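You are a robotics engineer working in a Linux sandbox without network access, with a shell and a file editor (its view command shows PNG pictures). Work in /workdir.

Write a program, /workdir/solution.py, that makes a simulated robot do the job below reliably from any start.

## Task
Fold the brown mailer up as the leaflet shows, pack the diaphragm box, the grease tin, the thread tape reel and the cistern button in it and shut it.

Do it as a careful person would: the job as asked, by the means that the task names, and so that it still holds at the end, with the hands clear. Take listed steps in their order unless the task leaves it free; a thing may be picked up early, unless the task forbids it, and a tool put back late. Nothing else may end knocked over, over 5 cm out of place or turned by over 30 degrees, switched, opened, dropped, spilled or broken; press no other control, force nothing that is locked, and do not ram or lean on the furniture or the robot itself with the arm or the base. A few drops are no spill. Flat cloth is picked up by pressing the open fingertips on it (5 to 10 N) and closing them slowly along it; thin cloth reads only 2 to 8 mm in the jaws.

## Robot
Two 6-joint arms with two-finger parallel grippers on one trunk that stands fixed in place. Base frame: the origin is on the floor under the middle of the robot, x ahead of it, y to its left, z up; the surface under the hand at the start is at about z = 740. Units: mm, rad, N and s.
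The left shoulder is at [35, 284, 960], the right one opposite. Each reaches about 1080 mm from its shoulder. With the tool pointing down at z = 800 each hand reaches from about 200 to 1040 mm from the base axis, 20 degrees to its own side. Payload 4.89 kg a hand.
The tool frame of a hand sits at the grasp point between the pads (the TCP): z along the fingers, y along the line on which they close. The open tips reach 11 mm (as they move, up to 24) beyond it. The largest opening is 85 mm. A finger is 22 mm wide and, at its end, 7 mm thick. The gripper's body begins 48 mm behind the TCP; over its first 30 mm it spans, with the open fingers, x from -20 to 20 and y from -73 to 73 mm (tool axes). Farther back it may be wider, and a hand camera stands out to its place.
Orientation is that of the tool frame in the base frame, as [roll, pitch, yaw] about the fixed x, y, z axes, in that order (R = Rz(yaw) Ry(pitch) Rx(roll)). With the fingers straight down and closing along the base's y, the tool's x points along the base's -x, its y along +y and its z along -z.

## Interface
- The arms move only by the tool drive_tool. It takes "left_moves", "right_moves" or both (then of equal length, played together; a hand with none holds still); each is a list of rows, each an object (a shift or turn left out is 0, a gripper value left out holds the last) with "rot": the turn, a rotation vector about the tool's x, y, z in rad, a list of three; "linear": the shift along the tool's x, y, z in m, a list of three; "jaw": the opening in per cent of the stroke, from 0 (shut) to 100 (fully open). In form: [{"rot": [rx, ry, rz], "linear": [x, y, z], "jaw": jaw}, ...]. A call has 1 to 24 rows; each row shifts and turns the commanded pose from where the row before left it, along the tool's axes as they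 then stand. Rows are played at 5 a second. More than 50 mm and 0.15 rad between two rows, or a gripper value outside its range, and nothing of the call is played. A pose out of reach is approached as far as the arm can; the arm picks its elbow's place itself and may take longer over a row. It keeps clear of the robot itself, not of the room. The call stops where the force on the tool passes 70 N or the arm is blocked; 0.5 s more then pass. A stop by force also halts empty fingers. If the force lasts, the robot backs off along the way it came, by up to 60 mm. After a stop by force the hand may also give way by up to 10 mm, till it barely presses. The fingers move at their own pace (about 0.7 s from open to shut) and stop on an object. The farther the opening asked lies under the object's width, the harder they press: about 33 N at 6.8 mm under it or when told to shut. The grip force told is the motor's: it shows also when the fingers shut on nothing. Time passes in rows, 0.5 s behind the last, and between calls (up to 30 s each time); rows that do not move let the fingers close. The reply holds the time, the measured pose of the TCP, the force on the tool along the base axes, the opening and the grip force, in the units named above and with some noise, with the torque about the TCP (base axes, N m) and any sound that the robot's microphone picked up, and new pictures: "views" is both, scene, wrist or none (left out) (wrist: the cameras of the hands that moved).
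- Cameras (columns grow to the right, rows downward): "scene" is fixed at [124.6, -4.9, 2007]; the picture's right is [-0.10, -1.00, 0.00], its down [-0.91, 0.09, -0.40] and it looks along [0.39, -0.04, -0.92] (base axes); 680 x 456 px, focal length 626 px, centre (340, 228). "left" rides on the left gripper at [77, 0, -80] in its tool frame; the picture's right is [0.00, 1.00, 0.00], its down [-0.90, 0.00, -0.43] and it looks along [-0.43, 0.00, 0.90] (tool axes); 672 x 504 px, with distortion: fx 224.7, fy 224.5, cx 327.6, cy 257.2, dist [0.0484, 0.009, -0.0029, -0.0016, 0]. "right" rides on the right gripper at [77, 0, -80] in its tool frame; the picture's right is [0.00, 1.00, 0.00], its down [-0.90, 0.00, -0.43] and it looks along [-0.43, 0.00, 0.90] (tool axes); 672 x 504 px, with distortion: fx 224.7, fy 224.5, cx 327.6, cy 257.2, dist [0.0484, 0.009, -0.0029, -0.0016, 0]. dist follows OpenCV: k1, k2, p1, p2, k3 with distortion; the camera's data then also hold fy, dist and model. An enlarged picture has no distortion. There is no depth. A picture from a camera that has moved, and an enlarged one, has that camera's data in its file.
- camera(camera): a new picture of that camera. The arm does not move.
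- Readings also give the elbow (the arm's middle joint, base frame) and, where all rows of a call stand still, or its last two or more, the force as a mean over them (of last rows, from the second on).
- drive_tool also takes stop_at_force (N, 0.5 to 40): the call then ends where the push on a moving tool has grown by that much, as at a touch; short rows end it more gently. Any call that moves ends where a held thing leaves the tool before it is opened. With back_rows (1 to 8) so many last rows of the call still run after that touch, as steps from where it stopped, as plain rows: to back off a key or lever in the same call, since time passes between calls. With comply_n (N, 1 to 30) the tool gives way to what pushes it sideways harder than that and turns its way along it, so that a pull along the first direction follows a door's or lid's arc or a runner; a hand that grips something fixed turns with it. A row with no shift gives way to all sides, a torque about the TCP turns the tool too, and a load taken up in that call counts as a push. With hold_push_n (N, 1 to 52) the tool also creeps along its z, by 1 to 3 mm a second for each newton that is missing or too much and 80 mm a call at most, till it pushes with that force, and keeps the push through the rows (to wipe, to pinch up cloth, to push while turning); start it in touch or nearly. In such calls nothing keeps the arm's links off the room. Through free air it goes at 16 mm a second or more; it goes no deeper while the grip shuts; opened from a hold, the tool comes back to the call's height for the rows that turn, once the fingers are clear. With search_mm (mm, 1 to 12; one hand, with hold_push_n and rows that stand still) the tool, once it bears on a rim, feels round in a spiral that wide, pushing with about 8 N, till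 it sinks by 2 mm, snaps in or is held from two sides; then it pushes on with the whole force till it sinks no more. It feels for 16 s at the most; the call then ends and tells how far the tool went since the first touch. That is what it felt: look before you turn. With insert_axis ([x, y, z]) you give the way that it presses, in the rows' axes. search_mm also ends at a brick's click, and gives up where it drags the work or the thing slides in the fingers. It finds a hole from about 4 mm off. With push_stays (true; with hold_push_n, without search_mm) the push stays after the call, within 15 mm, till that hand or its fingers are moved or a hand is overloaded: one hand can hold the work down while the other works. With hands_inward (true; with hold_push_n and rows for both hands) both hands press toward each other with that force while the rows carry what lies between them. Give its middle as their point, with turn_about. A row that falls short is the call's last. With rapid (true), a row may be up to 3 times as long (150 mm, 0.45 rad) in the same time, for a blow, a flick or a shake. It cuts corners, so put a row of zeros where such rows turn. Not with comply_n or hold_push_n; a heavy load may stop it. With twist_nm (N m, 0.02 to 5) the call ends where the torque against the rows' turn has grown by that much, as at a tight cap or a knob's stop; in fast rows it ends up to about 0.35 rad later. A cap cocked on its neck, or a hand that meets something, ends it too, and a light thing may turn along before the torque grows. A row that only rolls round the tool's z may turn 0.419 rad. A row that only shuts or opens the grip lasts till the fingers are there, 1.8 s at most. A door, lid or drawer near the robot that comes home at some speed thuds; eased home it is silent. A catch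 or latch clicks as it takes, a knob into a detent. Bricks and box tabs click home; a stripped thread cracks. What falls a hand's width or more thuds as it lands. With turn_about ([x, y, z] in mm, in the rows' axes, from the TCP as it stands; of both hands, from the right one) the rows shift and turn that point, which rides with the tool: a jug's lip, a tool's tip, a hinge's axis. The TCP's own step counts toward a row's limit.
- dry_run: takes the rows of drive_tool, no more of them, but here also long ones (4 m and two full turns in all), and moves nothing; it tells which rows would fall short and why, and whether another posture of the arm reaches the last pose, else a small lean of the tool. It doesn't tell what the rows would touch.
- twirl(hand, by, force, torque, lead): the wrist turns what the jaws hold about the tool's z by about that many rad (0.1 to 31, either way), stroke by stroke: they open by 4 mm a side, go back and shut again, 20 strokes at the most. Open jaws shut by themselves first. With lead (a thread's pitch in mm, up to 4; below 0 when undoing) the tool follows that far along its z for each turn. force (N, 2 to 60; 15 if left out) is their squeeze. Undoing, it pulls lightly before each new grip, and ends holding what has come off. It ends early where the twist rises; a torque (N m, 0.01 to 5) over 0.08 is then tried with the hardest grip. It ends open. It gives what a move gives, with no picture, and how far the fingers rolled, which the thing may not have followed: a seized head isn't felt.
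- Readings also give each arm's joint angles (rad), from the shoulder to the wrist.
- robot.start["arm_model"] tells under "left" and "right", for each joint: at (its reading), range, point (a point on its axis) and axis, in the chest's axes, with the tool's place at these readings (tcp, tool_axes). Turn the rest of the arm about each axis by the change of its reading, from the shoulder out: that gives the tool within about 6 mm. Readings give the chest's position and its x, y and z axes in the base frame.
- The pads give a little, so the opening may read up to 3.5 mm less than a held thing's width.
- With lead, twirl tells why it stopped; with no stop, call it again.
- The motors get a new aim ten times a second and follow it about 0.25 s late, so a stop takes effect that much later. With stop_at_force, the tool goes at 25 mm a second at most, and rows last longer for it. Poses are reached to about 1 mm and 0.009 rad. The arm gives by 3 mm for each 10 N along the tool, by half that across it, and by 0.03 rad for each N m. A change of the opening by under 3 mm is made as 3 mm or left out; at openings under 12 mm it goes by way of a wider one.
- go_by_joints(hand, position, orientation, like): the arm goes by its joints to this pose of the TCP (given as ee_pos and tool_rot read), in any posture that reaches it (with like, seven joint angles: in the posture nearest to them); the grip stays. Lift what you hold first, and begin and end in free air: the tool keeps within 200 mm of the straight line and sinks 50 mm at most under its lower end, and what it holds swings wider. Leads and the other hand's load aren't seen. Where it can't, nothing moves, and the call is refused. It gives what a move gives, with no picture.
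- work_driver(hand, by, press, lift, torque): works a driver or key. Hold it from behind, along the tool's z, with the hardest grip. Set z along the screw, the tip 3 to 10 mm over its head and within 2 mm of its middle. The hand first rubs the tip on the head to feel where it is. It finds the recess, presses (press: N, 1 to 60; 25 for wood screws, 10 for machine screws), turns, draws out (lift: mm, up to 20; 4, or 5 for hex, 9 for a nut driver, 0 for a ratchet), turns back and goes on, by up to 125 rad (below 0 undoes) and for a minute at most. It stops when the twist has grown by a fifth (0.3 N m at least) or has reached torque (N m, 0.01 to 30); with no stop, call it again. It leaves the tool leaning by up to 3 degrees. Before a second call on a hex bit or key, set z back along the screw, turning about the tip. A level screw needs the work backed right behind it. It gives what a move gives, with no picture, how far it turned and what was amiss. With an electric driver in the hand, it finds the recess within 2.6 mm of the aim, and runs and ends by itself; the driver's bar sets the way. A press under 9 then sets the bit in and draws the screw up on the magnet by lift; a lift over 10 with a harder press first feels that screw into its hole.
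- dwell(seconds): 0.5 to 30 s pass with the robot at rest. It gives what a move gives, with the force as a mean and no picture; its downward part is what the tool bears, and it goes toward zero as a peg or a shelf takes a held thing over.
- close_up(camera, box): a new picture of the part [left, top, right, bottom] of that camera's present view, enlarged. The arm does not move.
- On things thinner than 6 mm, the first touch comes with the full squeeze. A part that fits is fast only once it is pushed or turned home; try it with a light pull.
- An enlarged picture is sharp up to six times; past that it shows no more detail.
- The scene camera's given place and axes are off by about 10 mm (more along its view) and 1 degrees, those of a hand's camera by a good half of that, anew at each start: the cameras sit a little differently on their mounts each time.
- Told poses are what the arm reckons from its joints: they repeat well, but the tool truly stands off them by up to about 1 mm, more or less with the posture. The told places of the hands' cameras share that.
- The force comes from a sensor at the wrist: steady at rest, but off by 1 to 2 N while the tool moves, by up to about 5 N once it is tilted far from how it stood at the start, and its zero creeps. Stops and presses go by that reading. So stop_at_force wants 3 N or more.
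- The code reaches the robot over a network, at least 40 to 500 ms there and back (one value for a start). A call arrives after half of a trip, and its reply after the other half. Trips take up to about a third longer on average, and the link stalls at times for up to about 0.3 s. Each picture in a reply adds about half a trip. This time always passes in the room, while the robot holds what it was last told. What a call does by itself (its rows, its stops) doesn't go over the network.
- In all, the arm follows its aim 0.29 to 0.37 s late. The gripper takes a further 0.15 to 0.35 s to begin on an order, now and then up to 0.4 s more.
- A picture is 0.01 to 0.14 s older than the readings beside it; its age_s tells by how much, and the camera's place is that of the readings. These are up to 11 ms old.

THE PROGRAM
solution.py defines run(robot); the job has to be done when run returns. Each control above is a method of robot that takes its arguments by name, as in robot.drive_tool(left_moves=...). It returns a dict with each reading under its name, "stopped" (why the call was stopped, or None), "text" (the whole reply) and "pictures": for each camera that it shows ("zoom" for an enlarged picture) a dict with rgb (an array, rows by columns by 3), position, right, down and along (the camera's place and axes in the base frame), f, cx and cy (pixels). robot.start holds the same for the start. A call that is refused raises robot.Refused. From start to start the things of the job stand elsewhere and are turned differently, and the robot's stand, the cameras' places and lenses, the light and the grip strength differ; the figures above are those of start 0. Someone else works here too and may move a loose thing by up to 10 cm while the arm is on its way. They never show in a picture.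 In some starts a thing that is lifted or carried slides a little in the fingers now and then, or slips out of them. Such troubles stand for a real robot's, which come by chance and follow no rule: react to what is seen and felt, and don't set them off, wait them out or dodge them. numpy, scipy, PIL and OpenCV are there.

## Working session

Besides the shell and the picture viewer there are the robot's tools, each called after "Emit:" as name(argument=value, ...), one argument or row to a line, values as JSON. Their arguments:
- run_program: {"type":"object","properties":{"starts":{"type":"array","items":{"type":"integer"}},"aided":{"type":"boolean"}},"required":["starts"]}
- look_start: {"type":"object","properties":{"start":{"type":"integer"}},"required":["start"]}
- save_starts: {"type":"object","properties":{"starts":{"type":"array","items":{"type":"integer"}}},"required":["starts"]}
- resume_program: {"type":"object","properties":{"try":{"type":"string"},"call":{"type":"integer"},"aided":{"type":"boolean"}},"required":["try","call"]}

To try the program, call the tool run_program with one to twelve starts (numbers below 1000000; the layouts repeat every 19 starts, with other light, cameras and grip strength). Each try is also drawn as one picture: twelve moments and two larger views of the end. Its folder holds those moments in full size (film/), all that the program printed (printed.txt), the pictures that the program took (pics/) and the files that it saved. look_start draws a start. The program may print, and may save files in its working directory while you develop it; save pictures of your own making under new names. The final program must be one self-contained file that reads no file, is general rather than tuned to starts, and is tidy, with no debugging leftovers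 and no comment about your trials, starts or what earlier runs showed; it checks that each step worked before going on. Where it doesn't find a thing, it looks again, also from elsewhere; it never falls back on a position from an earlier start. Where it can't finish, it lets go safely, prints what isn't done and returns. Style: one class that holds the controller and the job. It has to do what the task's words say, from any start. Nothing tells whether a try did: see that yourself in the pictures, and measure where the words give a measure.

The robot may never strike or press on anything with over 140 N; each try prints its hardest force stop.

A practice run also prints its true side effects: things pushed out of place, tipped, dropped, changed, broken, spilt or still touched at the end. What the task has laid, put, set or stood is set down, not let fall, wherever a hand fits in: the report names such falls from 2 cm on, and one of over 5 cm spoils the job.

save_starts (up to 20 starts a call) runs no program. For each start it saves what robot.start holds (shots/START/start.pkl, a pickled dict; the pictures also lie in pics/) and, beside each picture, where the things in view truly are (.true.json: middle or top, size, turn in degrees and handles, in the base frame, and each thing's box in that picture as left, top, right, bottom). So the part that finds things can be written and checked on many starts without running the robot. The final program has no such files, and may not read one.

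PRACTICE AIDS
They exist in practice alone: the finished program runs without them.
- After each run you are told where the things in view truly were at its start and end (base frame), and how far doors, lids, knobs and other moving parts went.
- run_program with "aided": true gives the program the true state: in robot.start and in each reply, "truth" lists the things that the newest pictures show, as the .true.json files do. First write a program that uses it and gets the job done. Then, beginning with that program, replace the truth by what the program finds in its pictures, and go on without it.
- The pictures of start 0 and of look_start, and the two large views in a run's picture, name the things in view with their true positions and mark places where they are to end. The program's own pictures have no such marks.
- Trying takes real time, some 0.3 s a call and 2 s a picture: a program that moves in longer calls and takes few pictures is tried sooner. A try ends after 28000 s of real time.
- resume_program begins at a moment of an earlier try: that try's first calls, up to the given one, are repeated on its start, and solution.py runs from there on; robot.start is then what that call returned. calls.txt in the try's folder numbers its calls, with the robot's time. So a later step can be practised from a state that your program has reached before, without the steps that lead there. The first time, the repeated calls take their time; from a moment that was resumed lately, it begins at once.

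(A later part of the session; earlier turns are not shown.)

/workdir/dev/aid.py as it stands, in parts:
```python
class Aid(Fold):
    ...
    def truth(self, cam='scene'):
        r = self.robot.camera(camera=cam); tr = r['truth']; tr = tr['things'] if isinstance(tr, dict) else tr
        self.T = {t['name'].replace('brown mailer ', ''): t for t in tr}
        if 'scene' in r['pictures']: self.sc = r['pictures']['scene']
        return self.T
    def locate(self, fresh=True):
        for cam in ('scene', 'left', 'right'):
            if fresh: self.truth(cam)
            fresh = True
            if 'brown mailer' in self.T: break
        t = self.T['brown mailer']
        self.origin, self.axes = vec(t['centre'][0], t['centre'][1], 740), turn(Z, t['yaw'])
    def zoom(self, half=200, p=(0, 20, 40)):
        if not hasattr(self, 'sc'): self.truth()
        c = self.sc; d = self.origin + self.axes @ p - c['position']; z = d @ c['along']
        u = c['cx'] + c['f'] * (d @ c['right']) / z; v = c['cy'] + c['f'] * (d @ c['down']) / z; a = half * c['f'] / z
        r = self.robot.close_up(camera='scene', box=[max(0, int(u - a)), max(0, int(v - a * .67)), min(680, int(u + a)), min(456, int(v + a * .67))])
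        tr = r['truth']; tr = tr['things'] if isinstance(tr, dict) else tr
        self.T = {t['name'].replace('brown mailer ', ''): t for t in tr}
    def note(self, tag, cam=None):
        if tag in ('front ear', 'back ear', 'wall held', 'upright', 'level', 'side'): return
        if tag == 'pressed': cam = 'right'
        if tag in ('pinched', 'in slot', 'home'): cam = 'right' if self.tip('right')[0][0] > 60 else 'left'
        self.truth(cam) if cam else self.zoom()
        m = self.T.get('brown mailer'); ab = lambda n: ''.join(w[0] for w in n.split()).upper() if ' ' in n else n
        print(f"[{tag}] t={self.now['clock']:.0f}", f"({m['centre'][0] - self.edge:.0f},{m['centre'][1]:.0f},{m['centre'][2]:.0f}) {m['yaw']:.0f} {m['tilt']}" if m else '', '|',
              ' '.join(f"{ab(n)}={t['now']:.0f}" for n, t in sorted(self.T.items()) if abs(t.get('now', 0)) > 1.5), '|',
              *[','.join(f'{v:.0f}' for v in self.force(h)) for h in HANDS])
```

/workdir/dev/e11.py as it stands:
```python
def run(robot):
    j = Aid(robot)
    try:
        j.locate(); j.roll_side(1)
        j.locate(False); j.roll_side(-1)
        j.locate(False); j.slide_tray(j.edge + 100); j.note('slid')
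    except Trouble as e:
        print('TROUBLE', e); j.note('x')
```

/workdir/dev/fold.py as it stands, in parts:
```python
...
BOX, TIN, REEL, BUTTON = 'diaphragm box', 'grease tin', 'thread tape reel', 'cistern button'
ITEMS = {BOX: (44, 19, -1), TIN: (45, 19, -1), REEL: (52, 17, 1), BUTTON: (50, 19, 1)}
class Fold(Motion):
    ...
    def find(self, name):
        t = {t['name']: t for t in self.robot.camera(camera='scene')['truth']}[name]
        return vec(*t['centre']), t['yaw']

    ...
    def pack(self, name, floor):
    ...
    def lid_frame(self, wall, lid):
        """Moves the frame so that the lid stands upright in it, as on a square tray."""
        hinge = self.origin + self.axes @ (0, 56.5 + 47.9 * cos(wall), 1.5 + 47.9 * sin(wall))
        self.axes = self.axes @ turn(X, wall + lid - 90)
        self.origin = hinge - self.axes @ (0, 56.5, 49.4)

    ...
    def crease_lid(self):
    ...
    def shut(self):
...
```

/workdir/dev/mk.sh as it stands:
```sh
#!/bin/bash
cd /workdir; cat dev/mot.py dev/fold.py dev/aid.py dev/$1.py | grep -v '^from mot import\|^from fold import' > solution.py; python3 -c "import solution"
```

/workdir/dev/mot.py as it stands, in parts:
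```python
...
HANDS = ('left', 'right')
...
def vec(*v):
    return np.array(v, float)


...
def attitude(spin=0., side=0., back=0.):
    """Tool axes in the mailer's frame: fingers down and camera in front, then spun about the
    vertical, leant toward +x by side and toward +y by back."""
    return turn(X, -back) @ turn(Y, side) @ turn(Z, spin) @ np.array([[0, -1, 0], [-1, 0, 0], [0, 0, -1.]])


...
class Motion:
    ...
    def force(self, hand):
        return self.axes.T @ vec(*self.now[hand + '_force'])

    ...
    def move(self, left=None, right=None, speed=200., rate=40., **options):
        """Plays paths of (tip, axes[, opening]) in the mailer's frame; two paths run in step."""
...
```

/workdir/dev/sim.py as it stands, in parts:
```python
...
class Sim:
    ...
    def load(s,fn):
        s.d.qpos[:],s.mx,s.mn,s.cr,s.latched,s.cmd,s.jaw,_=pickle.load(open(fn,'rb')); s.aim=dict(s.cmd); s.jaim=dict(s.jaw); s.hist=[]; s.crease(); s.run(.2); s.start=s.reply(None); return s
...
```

```bash
cd /workdir; cat dev/fold.py
```

```text
from mot import *


MIDDLE = vec(0, 75, 0)
BOX, TIN, REEL, BUTTON = 'diaphragm box', 'grease tin', 'thread tape reel', 'cistern button'
ITEMS = {BOX: (44, 19, -1), TIN: (45, 19, -1), REEL: (52, 17, 1), BUTTON: (50, 19, 1)}


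class Fold(Motion):
    def note(self, tag):
        pass

    def locate(self):
        t = {t['name']: t for t in self.robot.camera(camera='scene')['truth']}['brown mailer']
        self.origin, self.axes = vec(t['centre'][0], t['centre'][1], 740), turn(Z, t['yaw'])

    def find(self, name):
        t = {t['name']: t for t in self.robot.camera(camera='scene')['truth']}[name]
        return vec(*t['centre']), t['yaw']

    def cages(self):
        """Pairs of (fingertip place, way out) in notches of the outline that hold the blank between them."""
        neck, corner, tuck = (vec(115, 113.8, 0), vec(24, 6, 0)), (vec(150.3, -65.7, 0), vec(11, -11, 0)), (vec(90.5, 218.6, 0), vec(11, 8, 0))
        flip = lambda notch: tuple(v * (-1, 1, 1) for v in notch)
        pairs = [(flip(neck), neck), (flip(corner), tuck), (flip(tuck), corner)]
        return pairs + [pair[::-1] for pair in pairs]

    def plan_stroke(self, middle, yaw, goal):
        """The cage and the turn that bring the blank furthest toward its goal."""
        wanted = (-90 - yaw + 180) % 360 - 180
        best = None
        for rank, pair in enumerate(self.cages()):
            places = [middle + turn(Z, yaw) @ (notch[0] + notch[1] - MIDDLE) for notch in pair]
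            line = places[0] - places[1]
            slant = math.degrees(math.atan2(-line[0], line[1]))
            far = max(np.linalg.norm((p - (60, y, 0))[:2]) for p, y in zip(places, (420, -420)))
            swing = np.clip(slant + wanted, -52, 52) - slant
            cost = abs(wanted - swing) + 10 * max(0, abs(slant) - 54) + 10 * max(0, far - 905) + 2 * (rank % 3 > 0)
            if best is None or cost < best[0]:
                best = cost, pair, swing
        return best[1], best[2], abs(wanted - best[2]) < .5

    def carry_blank(self, goal):
        for _ in range(6):
            self.locate()
            yaw = math.degrees(math.atan2(self.axes[1, 0], self.axes[0, 0]))
            middle = self.origin + self.axes @ MIDDLE
            print('blank', np.round(middle - goal, 1), round(yaw, 1))
            if abs(yaw + 90) < 1.3 and abs(middle[0] - goal[0]) < 2.1 and abs(middle[1] - goal[1]) < 15:
                return
            pair, swing, last = self.plan_stroke(middle, yaw, goal)
            R = attitude(spin=0 if cos(yaw + swing / 2 + 90) > 0 else 180)
            self.move(*[[(p + out + 90 * Z, R, 0), (p + out + 8 * Z, R)] for p, out in pair], rate=42)
            self.move(*[[(p + out + .7 * Z, R), (p + .7 * Z, R)] for p, out in pair], speed=40)
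            way = self.axes.T @ (goal + (0 if last else 25) * X - middle)
            count = max(2, math.ceil(abs(swing) / 5))
            paths = [[(MIDDLE + way * k + turn(Z, swing * k) @ (p - MIDDLE) + .7 * Z, turn(Z, swing * k) @ R)
                      for k in np.arange(1, count + 1) / count] for p, _ in pair]
            self.move(*paths, speed=110)
            self.move(*[[(path[-1][0] + turn(Z, swing) @ out / 3, None), (path[-1][0] + turn(Z, swing) @ out / 3 + 90 * Z, None)]
                        for path, (_, out) in zip(paths, pair)])
        raise Trouble('the blank could not be brought to the table edge')

    def pin(self, hand, x, y, R, depth=7.):
        self.go(hand, (self.against((x, y, 3 - depth), Z, R), R), speed=50)

    def unpin(self, hand):
        p = self.tip(hand)[0]
        self.go(hand, ((p[0], p[1], 15), None), ((p[0], p[1] - 12, 75), None))

    def behind_lid(self, angle, x=None, reach=None, gap=0.):
        """Fingertip behind the back wall or the lid when that stands at angle."""
        R = attitude(-90, np.interp(angle, (50, 100), (55, 20)), np.interp(angle, (25, 80, 95, 140), (0, 36, 36, 0)))
        x = np.interp(angle, (20, 70, 100, 115), (104, 92, 40, 20)) if x is None else x
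        reach = np.interp(angle, (70, 100, 120, 140), (112, 100, 95, 37)) if reach is None else reach
        out = vec(0, sin(angle), -cos(angle))
        point = vec(x, 56.5 + reach * cos(angle), 1.5 + reach * sin(angle)) + (1.5 + gap) * out
        return self.against(point, out, R), R

    def fold_back_wall(self):
        up, rod = attitude(), attitude(-90, 55)
        self.move(left=[((0, -100, 120), up, 60), ((0, -100, 12), up)], right=[((170, 168, 120), rod, 0), ((155, 168, 30), rod)])
        self.go('left', ((0, -100, -7), up), speed=40)
        self.go('right', ((145, 168, 13), rod), ((106, 168, 13), rod), speed=100)
        self.go('left', ((0, -100, 3), up), speed=15)
        leant = attitude(back=-18)
        self.go('left', ((0, -100, 25), up), ((15, -12, 35), leant, 75))
        self.pin('left', 15, -12, leant, 10)
        self.go('right', *[self.behind_lid(a) for a in range(10, 111, 10)], speed=100)
        self.go('right', *[self.behind_lid(a) for a in range(100, 39, -10)], speed=100)
        flank = attitude(-90, -18)
        self.go('left', ((15, -12, 15), leant), ((15, -20, 40), leant), ((-172, -10, 50), flank), ((-172, 0, 15), flank), rate=42)
        self.pin('left', -172, 0, flank, 16)
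        self.go('right', *[self.behind_lid(a) for a in range(50, 151, 10)], speed=100)
        self.go('right', (self.behind_lid(155)[0] - 10 * Z, None), speed=30)
        self.robot.dwell(seconds=9)
        self.note('pressed')
        self.go('right', *[self.behind_lid(a, 20, 37 if a > 105 else 60) for a in range(150, 89, -10)], self.behind_lid(80, 70, 90), self.behind_lid(65, 110, 100),
                ((170, 130, 100), attitude(-90, 45, 15)), ((210, 110, 130), attitude(-45, 30)), speed=130)
        self.go('left', ((-172, 0, 30), flank), ((-172, -10, 120), flank, 0))
        self.note('release')

    def before_front_wall(self, angle, gap=0., x=40.):
        """Fingertip under or before the front wall when that stands at angle."""
        lean = np.interp(angle, (60, 110), (30, 0))
        R = attitude(0, 18, -lean)
        along, out = vec(0, -cos(angle), sin(angle)), vec(0, -sin(angle), -cos(angle))
        hinge = vec(x, -56.5, 1.5)
        if angle < 90 - lean:
            face, down = vec(0, cos(lean), sin(lean)), vec(0, sin(lean), -cos(lean))
            return hinge + 48 * along + 1.5 * out + 14 * down - (11 + gap) * face, R
        return self.against(hinge + np.interp(angle, (100, 160), (34, 38)) * along + (1.5 + gap) * out, out, R), R

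    def fold_front_wall(self):
        post = attitude(0, -19, -11)
        start, R = self.before_front_wall(0, 2)
        self.move(left=[((-90, -15, 120), post, 0), ((-32, -2, 70), post), ((-32, 11, 20), post)],
                  right=[((200, -40, 150), attitude(0, 18)), (start + (20, -25, 100), attitude(0, 18, -15))])
        self.pin('left', -32, 11, post, 17)
        self.go('right', (start + (0, -16, 20), R), (start + (0, -10, -10), R), (start + (0, 0, -8), R), speed=120)
        self.go('right', *[self.before_front_wall(a) for a in range(0, 61, 10)], speed=50)
        self.go('right', *[self.before_front_wall(a) for a in range(70, 151, 10)], speed=60)
        self.go('right', (self.before_front_wall(155)[0] - 10 * Z, None), speed=30)
        self.robot.dwell(seconds=9)
        self.note('pressed')
        self.go('right', *[self.before_front_wall(a) for a in range(150, 69, -10)], self.before_front_wall(70, 15), speed=80)
        self.unpin('left')
        self.note('release')

    def outside_ear(self, side, end, angle, gap=0.):
        """Fingertip outside an ear (side: +1 right, end: +1 back) when that is turned in by angle."""
        R = attitude(0, side * 40, np.interp(angle, (35, 85), (0, -24))) if end > 0 else attitude(0, side * np.interp(angle, (35, 80), (25, 40)))
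        along, out = vec(side * cos(angle), -end * sin(angle), 0), vec(side * sin(angle), end * cos(angle), 0)
        return self.against(vec(side * 89.8, end * 56.5, np.interp(angle, (35, 90), (10, 17))) + np.interp(angle, (0, 30, 60), (44, 40, 34)) * along + (1.5 + gap) * out, out, R), R

    def fold_ears(self, side):
        work, other = HANDS[::-side]
        post = attitude(0, -side * 14, -10)
        start, R = self.outside_ear(side, -1, 0, 46)
        self.move(**{other: [((-side * 60, -10, 110), post, 0), ((-side * 25, 6, 20), post)], work: [(start + (side * 40, -10, 100), R, 0)]})
        self.pin(other, -side * 25, 6, post, 10)
        self.go(work, (start, R))
        self.go(work, *[self.outside_ear(side, -1, a) for a in range(0, 161, 16)], speed=60)
        self.note('front ear')
        start, R = self.outside_ear(side, 1, 0, 44)
        self.go(work, *[self.outside_ear(side, -1, a) for a in (130, 110, 90)], ((side * 135, -10, 22), R), ((side * 172, 30, 22), R),
                ((side * 172, start[1], 22), R), (start, R), speed=120)
        self.go(work, *[self.outside_ear(side, 1, a) for a in range(0, 161, 16)], speed=60)
        self.note('back ear')
        self.go(work, *[self.outside_ear(side, 1, a) for a in (130, 110, 90)], ((side * 140, 0, 30), None), ((side * 160, -10, 110), attitude(0, side * 25)), speed=120)
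        self.unpin(other)
        self.note('ears')

    def slide_tray(self, x):
        """Takes the tray by its front wall and slides it, square to the table's edge, until its middle is at x."""
        R = attitude(90, 8)
        self.move(left=[((-200, -20, 150), attitude(0, -15))], right=[((60, -60, 120), R, 36), ((38, -60, 70), R), ((34, -59, 22), R)])
        self.go('right', ((34, -56.5, 22), R, 6))
        self.grip('right', 0)
        self.note('wall held')
        self.origin, self.axes = vec(x, self.origin[1], self.origin[2]), turn(Z, -90)
        self.go('right', ((34, -56.5, 22), R), speed=70)
        self.grip('right', 30)
        self.go('right', ((44, -58, 100), R))

    def fork(self, side, point, lean, y, width=40.):
        """Open gripper leant outward whose inner fingertip is at point (x, z)."""
        R = attitude(0, side * lean, -10)
        reach = width / 2 + 3.75
        return vec(side * (point[0] + reach * cos(lean)), y, point[1] - reach * sin(lean)), R, width

    def roll_side(self, side):
        work, other = HANDS[::-side]
        post = attitude(-side * 45, -side * 16, -9)
        self.move(**{other: [((-side * 60, -10, 120), post, 0), ((-side * 32, 4, 20), post)],
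                     work: [self.fork(side, (220, 120), 40, -46, 0), self.fork(side, (220, 25), 58, -48, 0)]})
        self.pin(other, -side * 38, 4, post, 14)
        self.go(work, self.fork(side, (210, -20), 58, -48, 0), self.fork(side, (175, -20), 58, -48, 0), speed=100)
        path = []
        for a in range(0, 91, 10):
            reach, off = 80, np.interp(a, (0, 30, 90), (16, 6, 3))
            path.append(self.fork(side, (93.3 + reach * cos(a) + off * sin(a), 1.5 + reach * sin(a) - off * cos(a)), 58, np.interp(a, (35, 80), (-46, 0)), 40 * (a > 60)))
        self.go(work, *path, speed=80)
        self.note('upright')
        self.go(work, self.fork(side, (84, 82), 58, 0), self.fork(side, (70, 78), 50, 0), self.fork(side, (61, 68), 40, 0), self.fork(side, (57, 56), 32, 0), speed=50)
        self.note('level')
        self.go(work, self.fork(side, (56, 44), 20, 0), self.fork(side, (56, 32), 8, 0), self.fork(side, (57, 14), 0, 0), self.fork(side, (72, 13), -5, 0), speed=50)
        up = attitude(back=-10)
        self.go(work, ((side * 91, 0, 12), up, 22), speed=30)
        self.grip(work, 0)
        self.note('pinched')
        self.grip(work, 26)
        self.note('in slot')
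        R = attitude(side * 90, 0, -10)
        self.go(work, ((side * 89, -12, 72), up), ((side * 89, -22, 76), attitude(side * 45, 0, -12), 0), ((side * 88, -12, 72), R))
        self.go(work, (self.against((side * 87, -7, 55), Z, R), R), speed=60)
        self.go(work, (self.against((side * 87, -7, 35), Z, R), R), speed=20)
        self.note('home')
        self.go(work, ((side * 88, -9, 60), R), ((side * 150, -35, 120), attitude(side * 45, side * 15, -10)))
        self.unpin(other)
        self.go(other, ((-side * 90, -20, 140), attitude(0, -side * 20)))
        self.note('side')

    def pick(self, hand, name):
        place, yaw = self.find(name)
        width = ITEMS[name][0]
        away = self.axes.T @ (place - (60, 420 if hand == 'left' else -420, 740))
        spin = math.degrees(math.atan2(-away[0], away[1]))
        if name == BOX:
            spin += (yaw - spin + 90) % 180 - 90
        R, p = turn(Z, spin) @ attitude(back=-12), self.axes.T @ (place - self.origin) * (1, 1, 0)
        self.go(hand, (p + 110 * Z, R, min(85, width + 30)), (p + 35 * Z, R))
        self.go(hand, (p + 7.5 * Z, R), speed=60)
        self.go(hand, (p + 7.5 * Z, R, width + 4))
        self.play({hand: [self.aim[hand] + (width - 8,)]}, {})
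        print(name, 'held', self.now[hand + '_grip_width'], self.now[hand + '_grasp_force'], self.tip(hand, True)[0])
        self.carrying = True
        self.shift(hand, 0, 0, 100, speed=120)

    def pack(self, name, floor):
        side = ITEMS[name][2]
        hand, R, width = HANDS[side > 0], attitude(back=-12), ITEMS[name][0]
        self.pick(hand, name)
        p = vec(33 if side > 0 else -36, 4, floor + 7.5)
        self.go(hand, ((side * 230, -15, 110), R), ((p[0], p[1] - 12, 100), R), ((p[0], p[1], 68), R))
        self.go(hand, (p + 9 * Z, R), speed=80)
        touched = not self.go(hand, (p - 5 * Z, R), speed=10, stop_at_force=4)
        print(name, 'down', touched, self.now[hand + '_grip_width'], self.tip(hand, True)[0], self.force(hand))
        self.carrying = False
        self.shift(hand, 0, 0, .5)
        self.grip(hand, width + 8)
        self.go(hand, ((p[0], p[1], 70), R), ((p[0], -20, 100), R), ((side * 230, -25, 120), R))
        self.note(name)

    def lid_frame(self, wall, lid):
        """Moves the frame so that the lid stands upright in it, as on a square tray."""
        hinge = self.origin + self.axes @ (0, 56.5 + 47.9 * cos(wall), 1.5 + 47.9 * sin(wall))
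        self.axes = self.axes @ turn(X, wall + lid - 90)
        self.origin = hinge - self.axes @ (0, 56.5, 49.4)

    def fold_wing(self, side):
        """Turns a wing in with the front finger and pinches it flat on the lid."""
        hand, R = HANDS[::-side][0], attitude(-side * 90, side * 60)
        arc = [((side * (87.4 + 27 * cos(a) + 1.5 * sin(a)), 77.5 - 27 * sin(a) + 1.5 * cos(a), 98), R, 27) for a in range(0, 91, 15)]
        self.go(hand, ((side * 150, 92, 115), R, 27), ((side * 114, 92, 98), R))
        self.go(hand, *arc, ((side * 40, 50.5, 96), R), speed=60)
        self.go(hand, ((side * 40, 54, 96), R, 12))
        self.grip(hand, 0)
        self.note('wing')

    def outside_flap(self, angle, gap=0.):
        R, along, out = attitude(0, -30), vec(0, -sin(angle), cos(angle)), vec(0, cos(angle), sin(angle))
        return self.against(vec(-5, 56.5, 159) + 31 * along + (1.5 + gap) * out, out, R), R

    def crease_lid(self):
        R = attitude(-90, 55)
        start = self.outside_flap(0, 16)
        self.move(left=[((-200, 20, 240), start[1], 0)], right=[((190, 20, 200), R, 44), ((150, 56.5, 175), R)])
        self.go('right', ((61, 56.5, 112), R), speed=100)
        self.grip('right', 0)
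        self.note('lid held')
        self.go('left', (start[0] + (-60, 0, 50), None), start)
        self.go('left', *[self.outside_flap(a) for a in range(0, 126, 15)], self.outside_flap(125), speed=60)
        self.robot.dwell(seconds=6)
        self.note('flap')
        self.go('left', *[self.outside_flap(a) for a in (105, 85, 65)], self.outside_flap(60, 20), ((-170, 70, 200), attitude(45, -45)), speed=130)
        self.fold_wing(-1)
        self.grip('right', 30)
        self.go('right', ((150, 56.5, 170), R))
        self.fold_wing(1)
        self.move(*[[((side * 42, 58.5 - width / 2, 97), None, width) for width in range(16, 45, 4)] + [((side * 42, 36.5, 97), None, 70)] for side in (-1, 1)])
        self.move(*[[((side * 140, 36.5, 120), None), ((side * 190, 10, 170), attitude(-side * 45, side * 30))] for side in (-1, 1)])
        self.note('creased')

    def on_lid(self, angle, gap=0.):
        """Open hand with its front finger on the lid; from 60 degrees on its rear finger backs the back wall."""
        lean = np.interp(angle, (0, 60, 90), (15, 40, 10))
        along, out, across = vec(0, -sin(angle), cos(angle)), vec(0, cos(angle), sin(angle)), vec(0, cos(lean), -sin(lean))
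        reach = np.interp(angle, (0, 20, 40, 60, 90), (100, 96, 76, 39, 43))
        tip = vec(0, 56.5, 49.4) + reach * along + (1.5 + gap) * out + across * (23 + 7.5 * (out @ across > 0))
        return tip, attitude(-90, 0, lean), 46

    def on_flap(self, lid, flap, reach=30., gap=0.):
        R, angle = attitude(0, -18, -33), lid + flap
        along, out = vec(0, -sin(angle), cos(angle)), vec(0, cos(angle), sin(angle))
        return self.against(vec(0, 56.5 - 109.6 * sin(lid), 49.4 + 109.6 * cos(lid)) + reach * along + (1.5 + gap) * out, out, R), R

    def shut(self):
        start, (above, R) = self.on_lid(-8, gap=18), self.on_flap(58, 55, gap=14)
        self.move(left=[((-130, -80, 130), attitude(0, -18, -20), 0), ((-20, -85, 55), R), ((0, -72, 32), R)],
                  right=[((170, 90, 220), start[1], 46), (start[0] + (0, 15, 45), None), start])
        self.go('right', *[self.on_lid(a) for a in range(-8, 41, 8)], speed=70)
        self.go('left', ((-20, -125, 50), R), ((-20, -125, above[2]), R))
        self.go('right', self.on_lid(50), self.on_lid(60), speed=50)
        self.note('half')
        self.go('left', (above, R), *[self.on_flap(60, a) for a in range(60, 111, 10)], self.on_flap(60, 112), speed=60)
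        self.note('flap in')
        steps = ((65, 110, 30), (70, 107, 26), (75, 104, 19), (79, 101, 12))
        self.move(left=[self.on_flap(*step) for step in steps], right=[self.on_lid(step[0] + 1) for step in steps], speed=30)
        self.note('entered')
        self.go('left', ((-15, -85, 68), R), ((-130, -90, 130), attitude(0, -18, -20)))
        self.go('right', self.on_lid(86), self.on_lid(90), self.on_lid(90, gap=-2), speed=25)
        self.robot.dwell(seconds=8)
        self.note('pressed')
        self.go('right', self.on_lid(90, gap=10), ((150, -40, 170), None))
        self.note('shut')
        self.robot.dwell(seconds=8)
        self.note('later')
```

```bash
cd /workdir; cat dev/t1.py; cat runs/031_start18/printed.txt | tail -20; ls runs/031_start18; tail -5 runs/031_start18/calls.txt; cat shots/18/pics/*scene.true.json | head -c 3000
```

```text
import sys; sys.path.insert(0,'/workdir/dev')
from fold import *; from sim import Sim, Rot
ST={'B':lambda j:j.fold_back_wall(),'F':lambda j:j.fold_front_wall(),'E':lambda j:(j.fold_ears(1),j.locate(),j.fold_ears(-1)),
 'P':lambda j:j.slide_tray(s.edge+16),'R':lambda j:j.roll_side(1),'L':lambda j:(j.roll_side(-1),j.slide_tray(s.edge+100)),'K':lambda j:[j.pack(n,f) for n,f in ((REEL,3),(BOX,3),(BUTTON,20),(TIN,22))],'C':lambda j:(j.lid_frame(s.ang()['back wall'],s.ang()['lid']),j.crease_lid()),'S':lambda j:j.shut()}
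def fill():
    for n,p in zip(ITEMS,((-33,31),(36,30),(-35,-19),(33,-19))): s.setfree(n,j.origin+j.axes@vec(*p,13),Rot.from_matrix(j.axes))

O=''.join(ST); todo=sys.argv[1]
s=Sim(); 
if todo[0]!='B': s.load(f'/tmp/st_{O[O.index(todo[0])-1]}.pkl')
s.rec=10
j=Fold(s); j.note=s.state
try:
    for k in todo: j.locate(); s.frames=[]; print('==',k); ST[k](j); s.save(f'/tmp/st_{k}.pkl')
except (Trouble,RuntimeError) as e: print('TROUBLE',e); s.state()
s.film(**{**dict(n=12,views=((-25,20),),scale=.8,c=[0,0,60]),**eval('dict('+(sys.argv[2] if len(sys.argv)>2 else '')+')')})
[pinched] t=160 (15,43,741) -90 0 | BW=85 FW=87 LBE=78 LFE=80 RBE=90 RFE=90 RIW=110 ROW=90 RWT=70 | 6,-4,30 -8,1,3
[in slot] t=163 (15,43,741) -90 0 | BW=85 FW=87 LBE=78 LFE=80 RBE=90 RFE=90 RIW=108 ROW=90 RWT=71 | 5,-4,30 0,-0,0
   TEXT heard: click, click
[home] t=169 (15,43,741) -90 0 | BW=88 FW=88 LBE=78 LFE=80 RBE=90 RFE=90 RIW=87 RLW=14 ROW=90 RWT=94 | 5,-2,28 1,-6,31
[pinched] t=191 (16,45,741) -90 0 | LBE=90 LFE=90 LIW=107 LOW=90 LWT=73 RBE=89 RFE=89 RIW=86 ROW=89 RWT=93 | -5,-1,10 -4,-3,27
[in slot] t=193 (17,45,741) -90 0 | LBE=90 LFE=90 LIW=103 LOW=90 LWT=76 RBE=89 RFE=90 RIW=86 ROW=89 RWT=93 | -0,0,1 -3,-3,28
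   TEXT heard: click, click
[home] t=199 (17,45,741) -90 0 | LBE=90 LFE=90 LIW=94 LOW=89 LWT=86 RBE=90 RFE=90 RIW=86 ROW=89 RWT=93 | 9,-3,21 -4,-2,27
[slid] t=216 (99,44,741) -90 0 | BW=89 FW=90 RBE=90 RFE=90 RIW=86 RLW=14 ROW=89 RWT=93 | 1,-0,1 0,0,-0
calls.txt
film
film.png
pics
printed.txt
solution.py
105 211.3 s drive_tool
106 213.2 s drive_tool
107 214.8 s drive_tool
108 216.2 s drive_tool
109 216.2 s close_up
{"time_s": 0.0, "things": [{"name": "brown mailer", "centre": [656.0, 37.0, 741.0], "size": [186.0, 113.0, 3.0], "yaw": -76.0, "tilt": 0, "foot_top_z": [740.0, 743.0], "box": [306, 186, 371, 242]}, {"name": "diaphragm box", "centre": [865.0, 408.0, 749.0], "size": [56.0, 44.0, 19.0], "yaw": -35.0, "tilt": 0, "foot_top_z": [740.0, 759.0], "box": [193, 322, 235, 359]}, {"name": "brown mailer inside", "top": [660.0, 38.0, 743.0], "size": [142.0, 86.0], "yaw": -76.0}, {"name": "grease tin", "centre": [636.0, 511.0, 749.0], "size": [45.0, 45.0, 19.0], "yaw": -24.0, "tilt": 0, "foot_top_z": [740.0, 759.0], "box": [330, 379, 358, 410]}, {"name": "thread tape reel", "centre": [636.0, -249.0, 748.0], "size": [52.0, 52.0, 17.0], "yaw": 114.0, "tilt": 0, "foot_top_z": [740.0, 757.0], "box": [337, 138, 355, 153]}, {"name": "cistern button", "centre": [795.0, -183.0, 749.0], "size": [50.0, 50.0, 19.0], "yaw": -34.0, "tilt": 0, "foot_top_z": [740.0, 759.0], "box": [276, 150, 295, 165]}, {"name": "brown mailer right inner wall", "centre": [696.0, -130.0, 741.0], "handles": [[700.0, -145.0, 741.0]], "moves": "turns", "axis": [-0.97, -0.24, 0.0], "pivot": [691.0, -107.0, 741.0], "now": 0.0, "shut_open": [90.0, 0.0], "box": [302, 164, 345, 179]}, {"name": "brown mailer right wall top", "centre": [690.0, -104.0, 741.0], "moves": "turns", "axis": [-0.97, -0.24, 0.0], "pivot": [689.0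, -100.0, 741.0], "now": 0.0, "shut_open": [90.0, 0.0], "box": [303, 174, 345, 180]}, {"name": "brown mailer right outer wall", "centre": [684.0, -77.0, 741.0], "moves": "turns", "axis": [-0.97, -0.24, 0.0], "pivot": [678.0, -54.0, 741.0], "now": -0.0, "shut_open": [90.0, 0.0], "box": [302, 175, 351, 192]}, {"name": "brown mailer right front ear", "centre": [606.0, -93.0, 741.0], "handles": [[615.0, -112.0, 741.0]], "moves": "turns", "axis": [-0.97, -0.24, 0.0], "pivot": [598.0, -70.0, 741.0], "now": -0.0, "shut_open": [90.0, 0.0], "box": [348, 173, 369, 187]}, {"name": "brown mailer right back ear", "centre": [760.0, -56.0, 741.0], "handles": [[761.0, -76.0, 741.0]], "moves": "turns", "axis": [-0.97, -0.24, 0.0], "pivot": [756.0, -31.0, 741.0], "now": 0.0, "shut_open": [90.0, 0.0], "box": [287, 181, 305, 195]}, {"name": "brown mailer left inner wall", "centre": [615.0, 204.0, 741.0], "handles": [[611.0, 219.0, 741.0]], "moves": "turns", "axis": [0.97, 0.24, 0.0], "pivot": [621.0, 181.0, 741.0], "now": 0.0, "shut_open": [90.0, 0.0], "box": [327, 252, 382, 275]}, {"name": "brown mailer front wall", "centre": [578.0, 18.0, 741.0], "moves": "turns", "axis": [-0.24, 0.97, 0.0], "pivot": [601.0, 23.0, 741.0], "now": 0.0, "shut_open": [90.0, 0.0], "box": [352, 184, 391, 234]}, {"name": "brown mailer left wall top", "centre": [621.0, 177.0, 741.0], "moves": "turns", "axis": [0.97, 0.24, 0.0], "pivot": [622.0, 174.0, 741.0], "now": 0.0, "shut_open": [90.0, 0.0], "box": [327, 250, 377, 259]}, {"name": "brown mailer right lid wing", "centre": [836.0, -21.0, 741.0], "handles": [[851.0, -32.0, 741.0]
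```

```bash
cd /workdir; python3 - <<'E'
s=open('dev/aid.py').read()
s=s.replace("    def zoom(self","""    def find(self, name):
        for cam in ('scene', 'left', 'right'):
            if name in self.truth(cam): break
        t = self.T[name]
        return vec(*t['centre']), t['yaw']
    def zoom(self""")
s=s.replace("""              *[','.join(f'{v:.0f}' for v in self.force(h)) for h in HANDS])""","""              *[','.join(f'{v:.0f}' for v in self.force(h)) for h in HANDS])
        if tag in ITEMS and tag in self.T: print('    at', np.round(self.axes.T @ (self.T[tag]['centre'] - self.origin)), self.T[tag]['tilt'], self.T[tag]['yaw'])""")
open('dev/aid.py','w').write(s)
open('dev/e12.py','w').write('''def run(robot):
    j = Aid(robot)
    try:
        j.move(left=[((-200, -20, 170), attitude(0, -15))], right=[((200, -20, 170), attitude(0, 15))])
        for n, f in ((REEL, 3), (BOX, 3), (BUTTON, 20), (TIN, 22)):
            j.locate(); j.pack(n, f)
        j.locate()
        j.lid_frame(j.T['back wall']['now'], j.T['lid']['now']); j.crease_lid()
        j.locate(); j.shut()
    except Trouble as e:
        print('TROUBLE', e); j.note('x')
''')
E
sed -i 's/j.move(left=\[((-200, -20, 170)/j.locate(); j.move(left=[((-200, -20, 170)/' dev/e12.py; dev/mk.sh e12
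```

```text
(no output)
```

Emit:
resume_program(
  try="031_start18",
  call=109,
  aided=true,
)

```text
start 18: the program crashed; ended at 305 s after 59 calls; force stops 0; side effects: none; picture: runs/032_start18/film.png
truly, at the start (base frame, mm): brown mailer middle [656.0, 37.0, 741.0], turned -76.0 degrees; diaphragm box middle [865.0, 408.0, 749.0], turned -35.0 degrees; brown mailer inside top [660.0, 38.0, 743.0], turned -76.0 degrees; grease tin middle [636.0, 511.0, 749.0], turned -24.0 degrees; thread tape reel middle [636.0, -249.0, 748.0], turned 114.0 degrees; cistern button middle [795.0, -183.0, 749.0], turned -34.0 degrees; brown mailer right inner wall middle [696.0, -130.0, 741.0], turned to 0.0 degrees (shut 90.0, open 0.0); brown mailer right wall top middle [690.0, -104.0, 741.0], turned to 0.0 degrees (shut 90.0, open 0.0); brown mailer right outer wall middle [684.0, -77.0, 741.0], turned to -0.0 degrees (shut 90.0, open 0.0); brown mailer right front ear middle [606.0, -93.0, 741.0], turned to -0.0 degrees (shut 90.0, open 0.0); brown mailer right back ear middle [760.0, -56.0, 741.0], turned to 0.0 degrees (shut 90.0, open 0.0); brown mailer left inner wall middle [615.0, 204.0, 741.0], turned to 0.0 degrees (shut 90.0, open 0.0); brown mailer front wall middle [578.0, 18.0, 741.0], turned to 0.0 degrees (shut 90.0, open 0.0); brown mailer left wall top middle [621.0, 177.0, 741.0], turned to 0.0 degrees (shut 90.0, open 0.0); brown mailer right lid wing middle [836.0, -21.0, 741.0], turned to 0.0 degrees (shut 90.0, open 0.0); brown mailer back wall middle [734.0, 56.0, 741.0], turned to -0.0 degrees (shut 90.0, open 0.0)
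truly, at the end (base frame, mm): brown mailer middle [619.0, 44.0, 741.0], turned -90.0 degrees; diaphragm box middle [623.0, 80.0, 752.0], turned 0.0 degrees; brown mailer inside top [623.0, 44.0, 743.0], turned -90.0 degrees; grease tin middle [625.0, 81.0, 771.0], turned -33.0 degrees; thread tape reel middle [624.0, 11.0, 751.0], turned 98.0 degrees; cistern button middle [623.0, 10.0, 769.0], turned -52.0 degrees; brown mailer right lid wing middle [672.0, -54.0, 846.0], turned to 14.2 degrees (shut 90.0, open 0.0); brown mailer left lid wing middle [676.0, 143.0, 846.0], turned to 0.0 degrees (shut 90.0, open 0.0); brown mailer right wall top middle [619.0, -46.0, 789.0], turned to 93.0 degrees (shut 90.0, open 0.0); brown mailer left wall top middle [619.0, 134.0, 790.0], turned to 86.2 degrees (shut 90.0, open 0.0); brown mailer right outer wall middle [619.0, -49.0, 766.0], turned to 89.4 degrees (shut 90.0, open 0.0); brown mailer left outer wall middle [619.0, 138.0, 766.0], turned to 89.4 degrees (shut 90.0, open 0.0); brown mailer right front ear middle [587.0, -46.0, 764.0], turned to 89.5 degrees (shut 90.0, open 0.0); brown mailer left front ear middle [587.0, 134.0, 764.0], turned to 89.5 degrees (shut 90.0, open 0.0); brown mailer right inner wall middle [619.0, -42.0, 766.0], turned to 86.1 degrees (shut 90.0, open 0.0); brown mailer left inner wall middle [619.0, 131.0, 766.0], turned to 93.0 degrees (shut 90.0, open 0.0)
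truly, parts that move: brown mailer right inner wall turns from 90 (shut) to 0 (open) degrees: 0 at the start, 0 to 110.3 on the way, 86.1 at the end; brown mailer right wall top turns from 90 (shut) to 0 (open) degrees: 0 at the start, 0 to 93.9 on the way, 93 at the end; brown mailer right outer wall turns from 90 (shut) to 0 (open) degrees: -0 at the start, -0 to 90.5 on the way, 89.4 at the end; brown mailer right front ear turns from 90 (shut) to 0 (open) degrees: -0 at the start, -0 to 90.1 on the way, 89.5 at the end; brown mailer right back ear turns from 90 (shut) to 0 (open) degrees: 0 at the start, 0 to 90.2 on the way, 89.5 at the end; brown mailer left inner wall turns from 90 (shut) to 0 (open) degrees: 0 at the start, 0 to 107.3 on the way, 93 at the end; brown mailer front wall turns from 90 (shut) to 0 (open) degrees: 0 at the start, 0 to 90.1 on the way, 90.1 at the end; brown mailer left wall top turns from 90 (shut) to 0 (open) degrees: 0 at the start, -0.5 to 97.9 on the way, 86.2 at the end
thread tape reel held 51.7 32.2 [293.24310833  17.12577201   6.03643338]
thread tape reel down True 51.7 [32.91654578  4.97236858  8.73630139] [-2.22044605e-17 -1.00000000e-01  1.20000000e+00]
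[thread tape reel] t=240 (99,44,741) -90 0 | LFE=90 LOW=89 LWT=86 RBE=90 RFE=90 RIW=86 RLW=14 ROW=89 RWT=93 | 0,-0,1 0,-0,-0
    at [33.  5. 11.] 0 98.0
diaphragm box held 43.1 27.8 [-363.37170673  246.58433157    6.66475801]
diaphragm box down True 43.1 [-35.58579281   4.89754472   9.55480201] [-0.4  0.1  1.5]
[diaphragm box] t=263 (99,44,741) -90 0 | LFE=90 LIW=93 LOW=89 LWT=86 RFE=90 RIW=86 RLW=14 ROW=89 RWT=93 | -0,0,1 -0,0,0
    at [-36.   4.  12.] 0 0.0
cistern button held 49.3 28.4 [226.48775734 175.04768008   4.17046063]
cistern button down True 49.3 [33.22690835  3.29716868 24.27046063] [8.8817842e-17 4.0000000e-01 1.0000000e+00]
[cistern button] t=284 (99,44,741) -90 0 | LFE=90 LIW=93 LOW=89 LWT=86 RFE=90 RIW=86 RLW=14 ROW=89 RWT=93 | -0,-0,0 0,-1,0
    at [34.  4. 29.] 0 -52.0
grease tin held 44.0 28.6 [-467.09238348   15.40355451    4.82093844]
grease tin down True 44.0 [-36.88493832   4.9163743   26.7303258 ] [ 2.0000000e-01 -4.4408921e-17  1.5000000e+00]
[grease tin] t=305 (99,44,741) -90 0 | LFE=90 LIW=93 LOW=89 LWT=86 RFE=90 RIW=86 RLW=14 ROW=89 RWT=93 | -0,-0,1 -0,-0,0
    at [-37.   6.  31.] 0 -33.0
Traceback (most recent call last):
  File "solution.py", line 483, in run
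    j.lid_frame(j.T['back wall']['now'], j.T['lid']['now']); j.crease_lid()
                ~~~^^^^^^^^^^^^^
KeyError: 'back wall'
```

View /workdir/runs/032_start18/film.png

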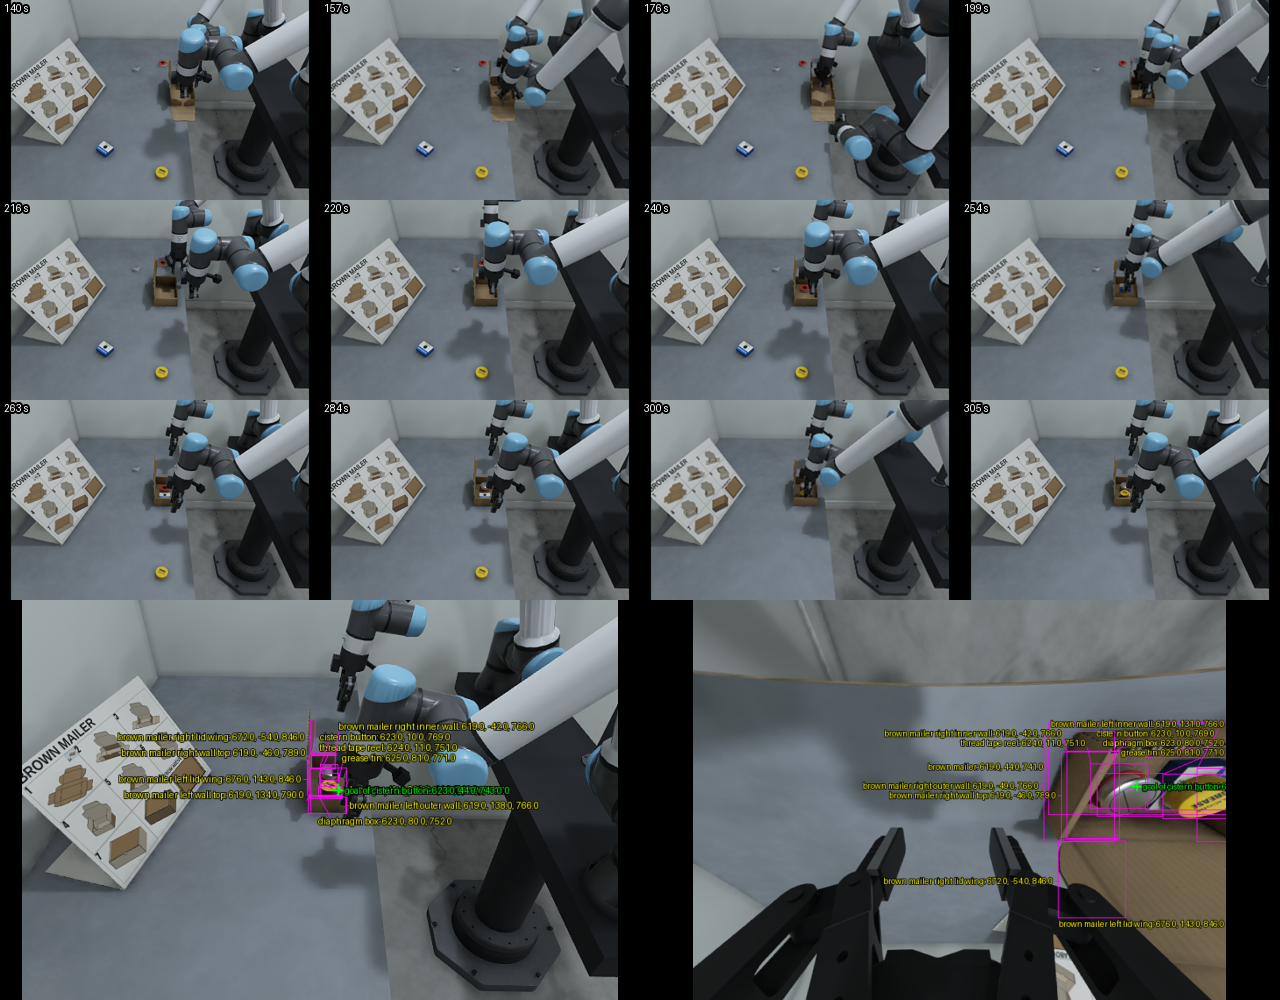

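```bash
cd /workdir; tail -5 runs/032_start18/calls.txt; ls runs/032_start18/pics | tail -5; python3 - <<'E'
import json,glob
f=sorted(glob.glob('/workdir/runs/032_start18/pics/*.true.json'))
print(f[-3:])
if f:
  for t in json.load(open(f[-1]))['things']: print(t['name'],t.get('now'))
E
```

```text
164 300.8 s drive_tool
165 302.0 s drive_tool
166 304.9 s drive_tool
167 305.0 s close_up
168 305.1 s camera
188_scene.png
201_zoom.json
201_zoom.png
202_scene.json
202_scene.png
[]
```

```bash
cd /workdir; cat > dev/e12.py <<'E'
def run(robot):
    j = Aid(robot)
    try:
        j.locate()
        j.lid_frame(89.5, 0); j.crease_lid()
        j.locate(); j.shut()
    except Trouble as e:
        print('TROUBLE', e); j.note('x')
E
dev/mk.sh e12
```

```text
(no output)
```

Emit:
resume_program(
  try="032_start18",
  call=168,
  aided=true,
)

```text
start 18: the program ran to its end; ended at 396 s after 43 calls; force stops 0; side effects: none; picture: runs/033_start18/film.png
truly, at the start (base frame, mm): brown mailer middle [656.0, 37.0, 741.0], turned -76.0 degrees; diaphragm box middle [865.0, 408.0, 749.0], turned -35.0 degrees; brown mailer inside top [660.0, 38.0, 743.0], turned -76.0 degrees; grease tin middle [636.0, 511.0, 749.0], turned -24.0 degrees; thread tape reel middle [636.0, -249.0, 748.0], turned 114.0 degrees; cistern button middle [795.0, -183.0, 749.0], turned -34.0 degrees; brown mailer right inner wall middle [696.0, -130.0, 741.0], turned to 0.0 degrees (shut 90.0, open 0.0); brown mailer right wall top middle [690.0, -104.0, 741.0], turned to 0.0 degrees (shut 90.0, open 0.0); brown mailer right outer wall middle [684.0, -77.0, 741.0], turned to -0.0 degrees (shut 90.0, open 0.0); brown mailer right front ear middle [606.0, -93.0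, 741.0], turned to -0.0 degrees (shut 90.0, open 0.0); brown mailer right back ear middle [760.0, -56.0, 741.0], turned to 0.0 degrees (shut 90.0, open 0.0); brown mailer left inner wall middle [615.0, 204.0, 741.0], turned to 0.0 degrees (shut 90.0, open 0.0); brown mailer front wall middle [578.0, 18.0, 741.0], turned to 0.0 degrees (shut 90.0, open 0.0); brown mailer left wall top middle [621.0, 177.0, 741.0], turned to 0.0 degrees (shut 90.0, open 0.0); brown mailer right lid wing middle [836.0, -21.0, 741.0], turned to 0.0 degrees (shut 90.0, open 0.0); brown mailer back wall middle [734.0, 56.0, 741.0], turned to -0.0 degrees (shut 90.0, open 0.0)
truly, at the end (base frame, mm): brown mailer middle [677.0, 39.0, 741.0], turned -90.0 degrees; diaphragm box middle [678.0, 74.0, 752.0], turned 0.0 degrees; brown mailer inside top [681.0, 39.0, 743.0], turned -90.0 degrees; grease tin middle [709.0, 75.0, 771.0], turned -34.0 degrees; thread tape reel middle [689.0, 5.0, 751.0], turned 97.0 degrees; brown mailer tuck flap middle [652.0, 39.0, 875.0], turned to 70.2 degrees (shut 90.0, open 0.0); brown mailer right lid wing middle [687.0, -42.0, 827.0], turned to 93.8 degrees (shut 90.0, open 0.0); brown mailer left lid wing middle [689.0, 117.0, 827.0], turned to 103.2 degrees (shut 90.0, open 0.0); brown mailer left wall top middle [678.0, 129.0, 790.0], turned to 86.2 degrees (shut 90.0, open 0.0); brown mailer right wall top middle [676.0, -51.0, 789.0], turned to 92.9 degrees (shut 90.0, open 0.0); brown mailer left outer wall middle [678.0, 132.0, 766.0], turned to 89.4 degrees (shut 90.0, open 0.0); brown mailer right front ear middle [645.0, -51.0, 764.0], turned to 89.5 degrees (shut 90.0, open 0.0); brown mailer left inner wall middle [678.0, 125.0, 766.0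], turned to 93.0 degrees (shut 90.0, open 0.0); brown mailer right outer wall middle [676.0, -55.0, 766.0], turned to 89.4 degrees (shut 90.0, open 0.0); brown mailer lid middle [703.0, 39.0, 835.0], turned to 33.6 degrees (shut 90.0, open 0.0); brown mailer right inner wall middle [677.0, -48.0, 766.0], turned to 86.3 degrees (shut 90.0, open 0.0)
truly, parts that move: brown mailer right inner wall turns from 90 (shut) to 0 (open) degrees: 0 at the start, 0 to 86.3 on the way, 86.3 at the end; brown mailer right wall top turns from 90 (shut) to 0 (open) degrees: 0 at the start, 0 to 93 on the way, 92.9 at the end; brown mailer right outer wall turns from 90 (shut) to 0 (open) degrees: -0 at the start, -0 to 89.4 on the way, 89.4 at the end; brown mailer right front ear turns from 90 (shut) to 0 (open) degrees: -0 at the start, -0 to 89.5 on the way, 89.5 at the end; brown mailer right back ear turns from 90 (shut) to 0 (open) degrees: 0 at the start, 0 to 89.5 on the way, 89.5 at the end; brown mailer left inner wall turns from 90 (shut) to 0 (open) degrees: 0 at the start, 0 to 93 on the way, 93 at the end; brown mailer front wall turns from 90 (shut) to 0 (open) degrees: 0 at the start, 0 to 90.1 on the way, 90.1 at the end; brown mailer left wall top turns from 90 (shut) to 0 (open) degrees: 0 at the start, 0 to 86.2 on the way, 86.2 at the end
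[lid held] t=313 (98,44,741) -90 0 | BW=90 FW=90 RBE=90 RFE=90 RIW=86 RLW=2 ROW=89 RWT=93 | -0,-1,1 0,-2,1
[flap] t=318 (97,44,742) -89 0 | BW=90 RBE=90 RFE=90 RIW=86 RLW=3 ROW=89 RWT=93 TF=111 | 1,1,11 -1,-4,1
[wing] t=341 (99,45,742) -90 0 | BW=90 LBE=90 LIW=93 LLW=172 LWT=86 RBE=90 RWT=93 TF=64 | 1,-1,1 -0,-2,1
[wing] t=352 (98,45,742) -90 0 | BW=90 LBE=90 LLW=172 LWT=86 RBE=90 RIW=86 RLW=172 RWT=93 TF=64 | 2,-1,1 -0,-1,2
[creased] t=357 (102,45,741) -90 0 | LBE=90 LFE=90 LIW=93 LLW=104 LOW=89 LWT=86 RIW=86 RLW=94 ROW=89 RWT=93 | 1,-1,1 1,-1,0
[half] t=368 (116,45,766) -90 26 | BW=90 FW=90 LLW=103 LWT=86 lid=47 RIW=86 RLW=94 ROW=89 RWT=93 TF=119 | -1,-1,0 -1,-1,8
[flap in] t=371 (116,45,766) -90 26 | BW=90 FW=90 LFE=90 LLW=103 LWT=86 lid=47 RIW=86 RLW=94 RWT=93 TF=119 | -1,-0,1 -1,-1,7
[entered] t=373 (121,45,772) -90 33 | BW=90 FW=90 LLW=103 LWT=86 lid=62 RIW=86 RLW=94 ROW=89 RWT=93 TF=119 | -0,-0,1 -1,-2,4
[pressed] t=376 (159,45,741) -90 0 | BW=90 FW=90 LLW=103 LWT=86 lid=42 RIW=86 RLW=94 ROW=89 RWT=93 TF=105 | -0,-0,1 -0,-1,2
[shut] t=387 (157,39,741) -90 0 | LIW=93 LLW=103 LOW=89 LWT=86 lid=34 RFE=90 RIW=86 RLW=94 ROW=89 RWT=93 TF=70 | 0,-1,1 -0,-0,0
[later] t=387 (157,39,741) -90 0 | LIW=93 LLW=103 LOW=89 LWT=86 lid=34 RFE=90 RIW=86 RLW=94 ROW=89 RWT=93 TF=70 | 0,-1,1 -0,-0,0
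```

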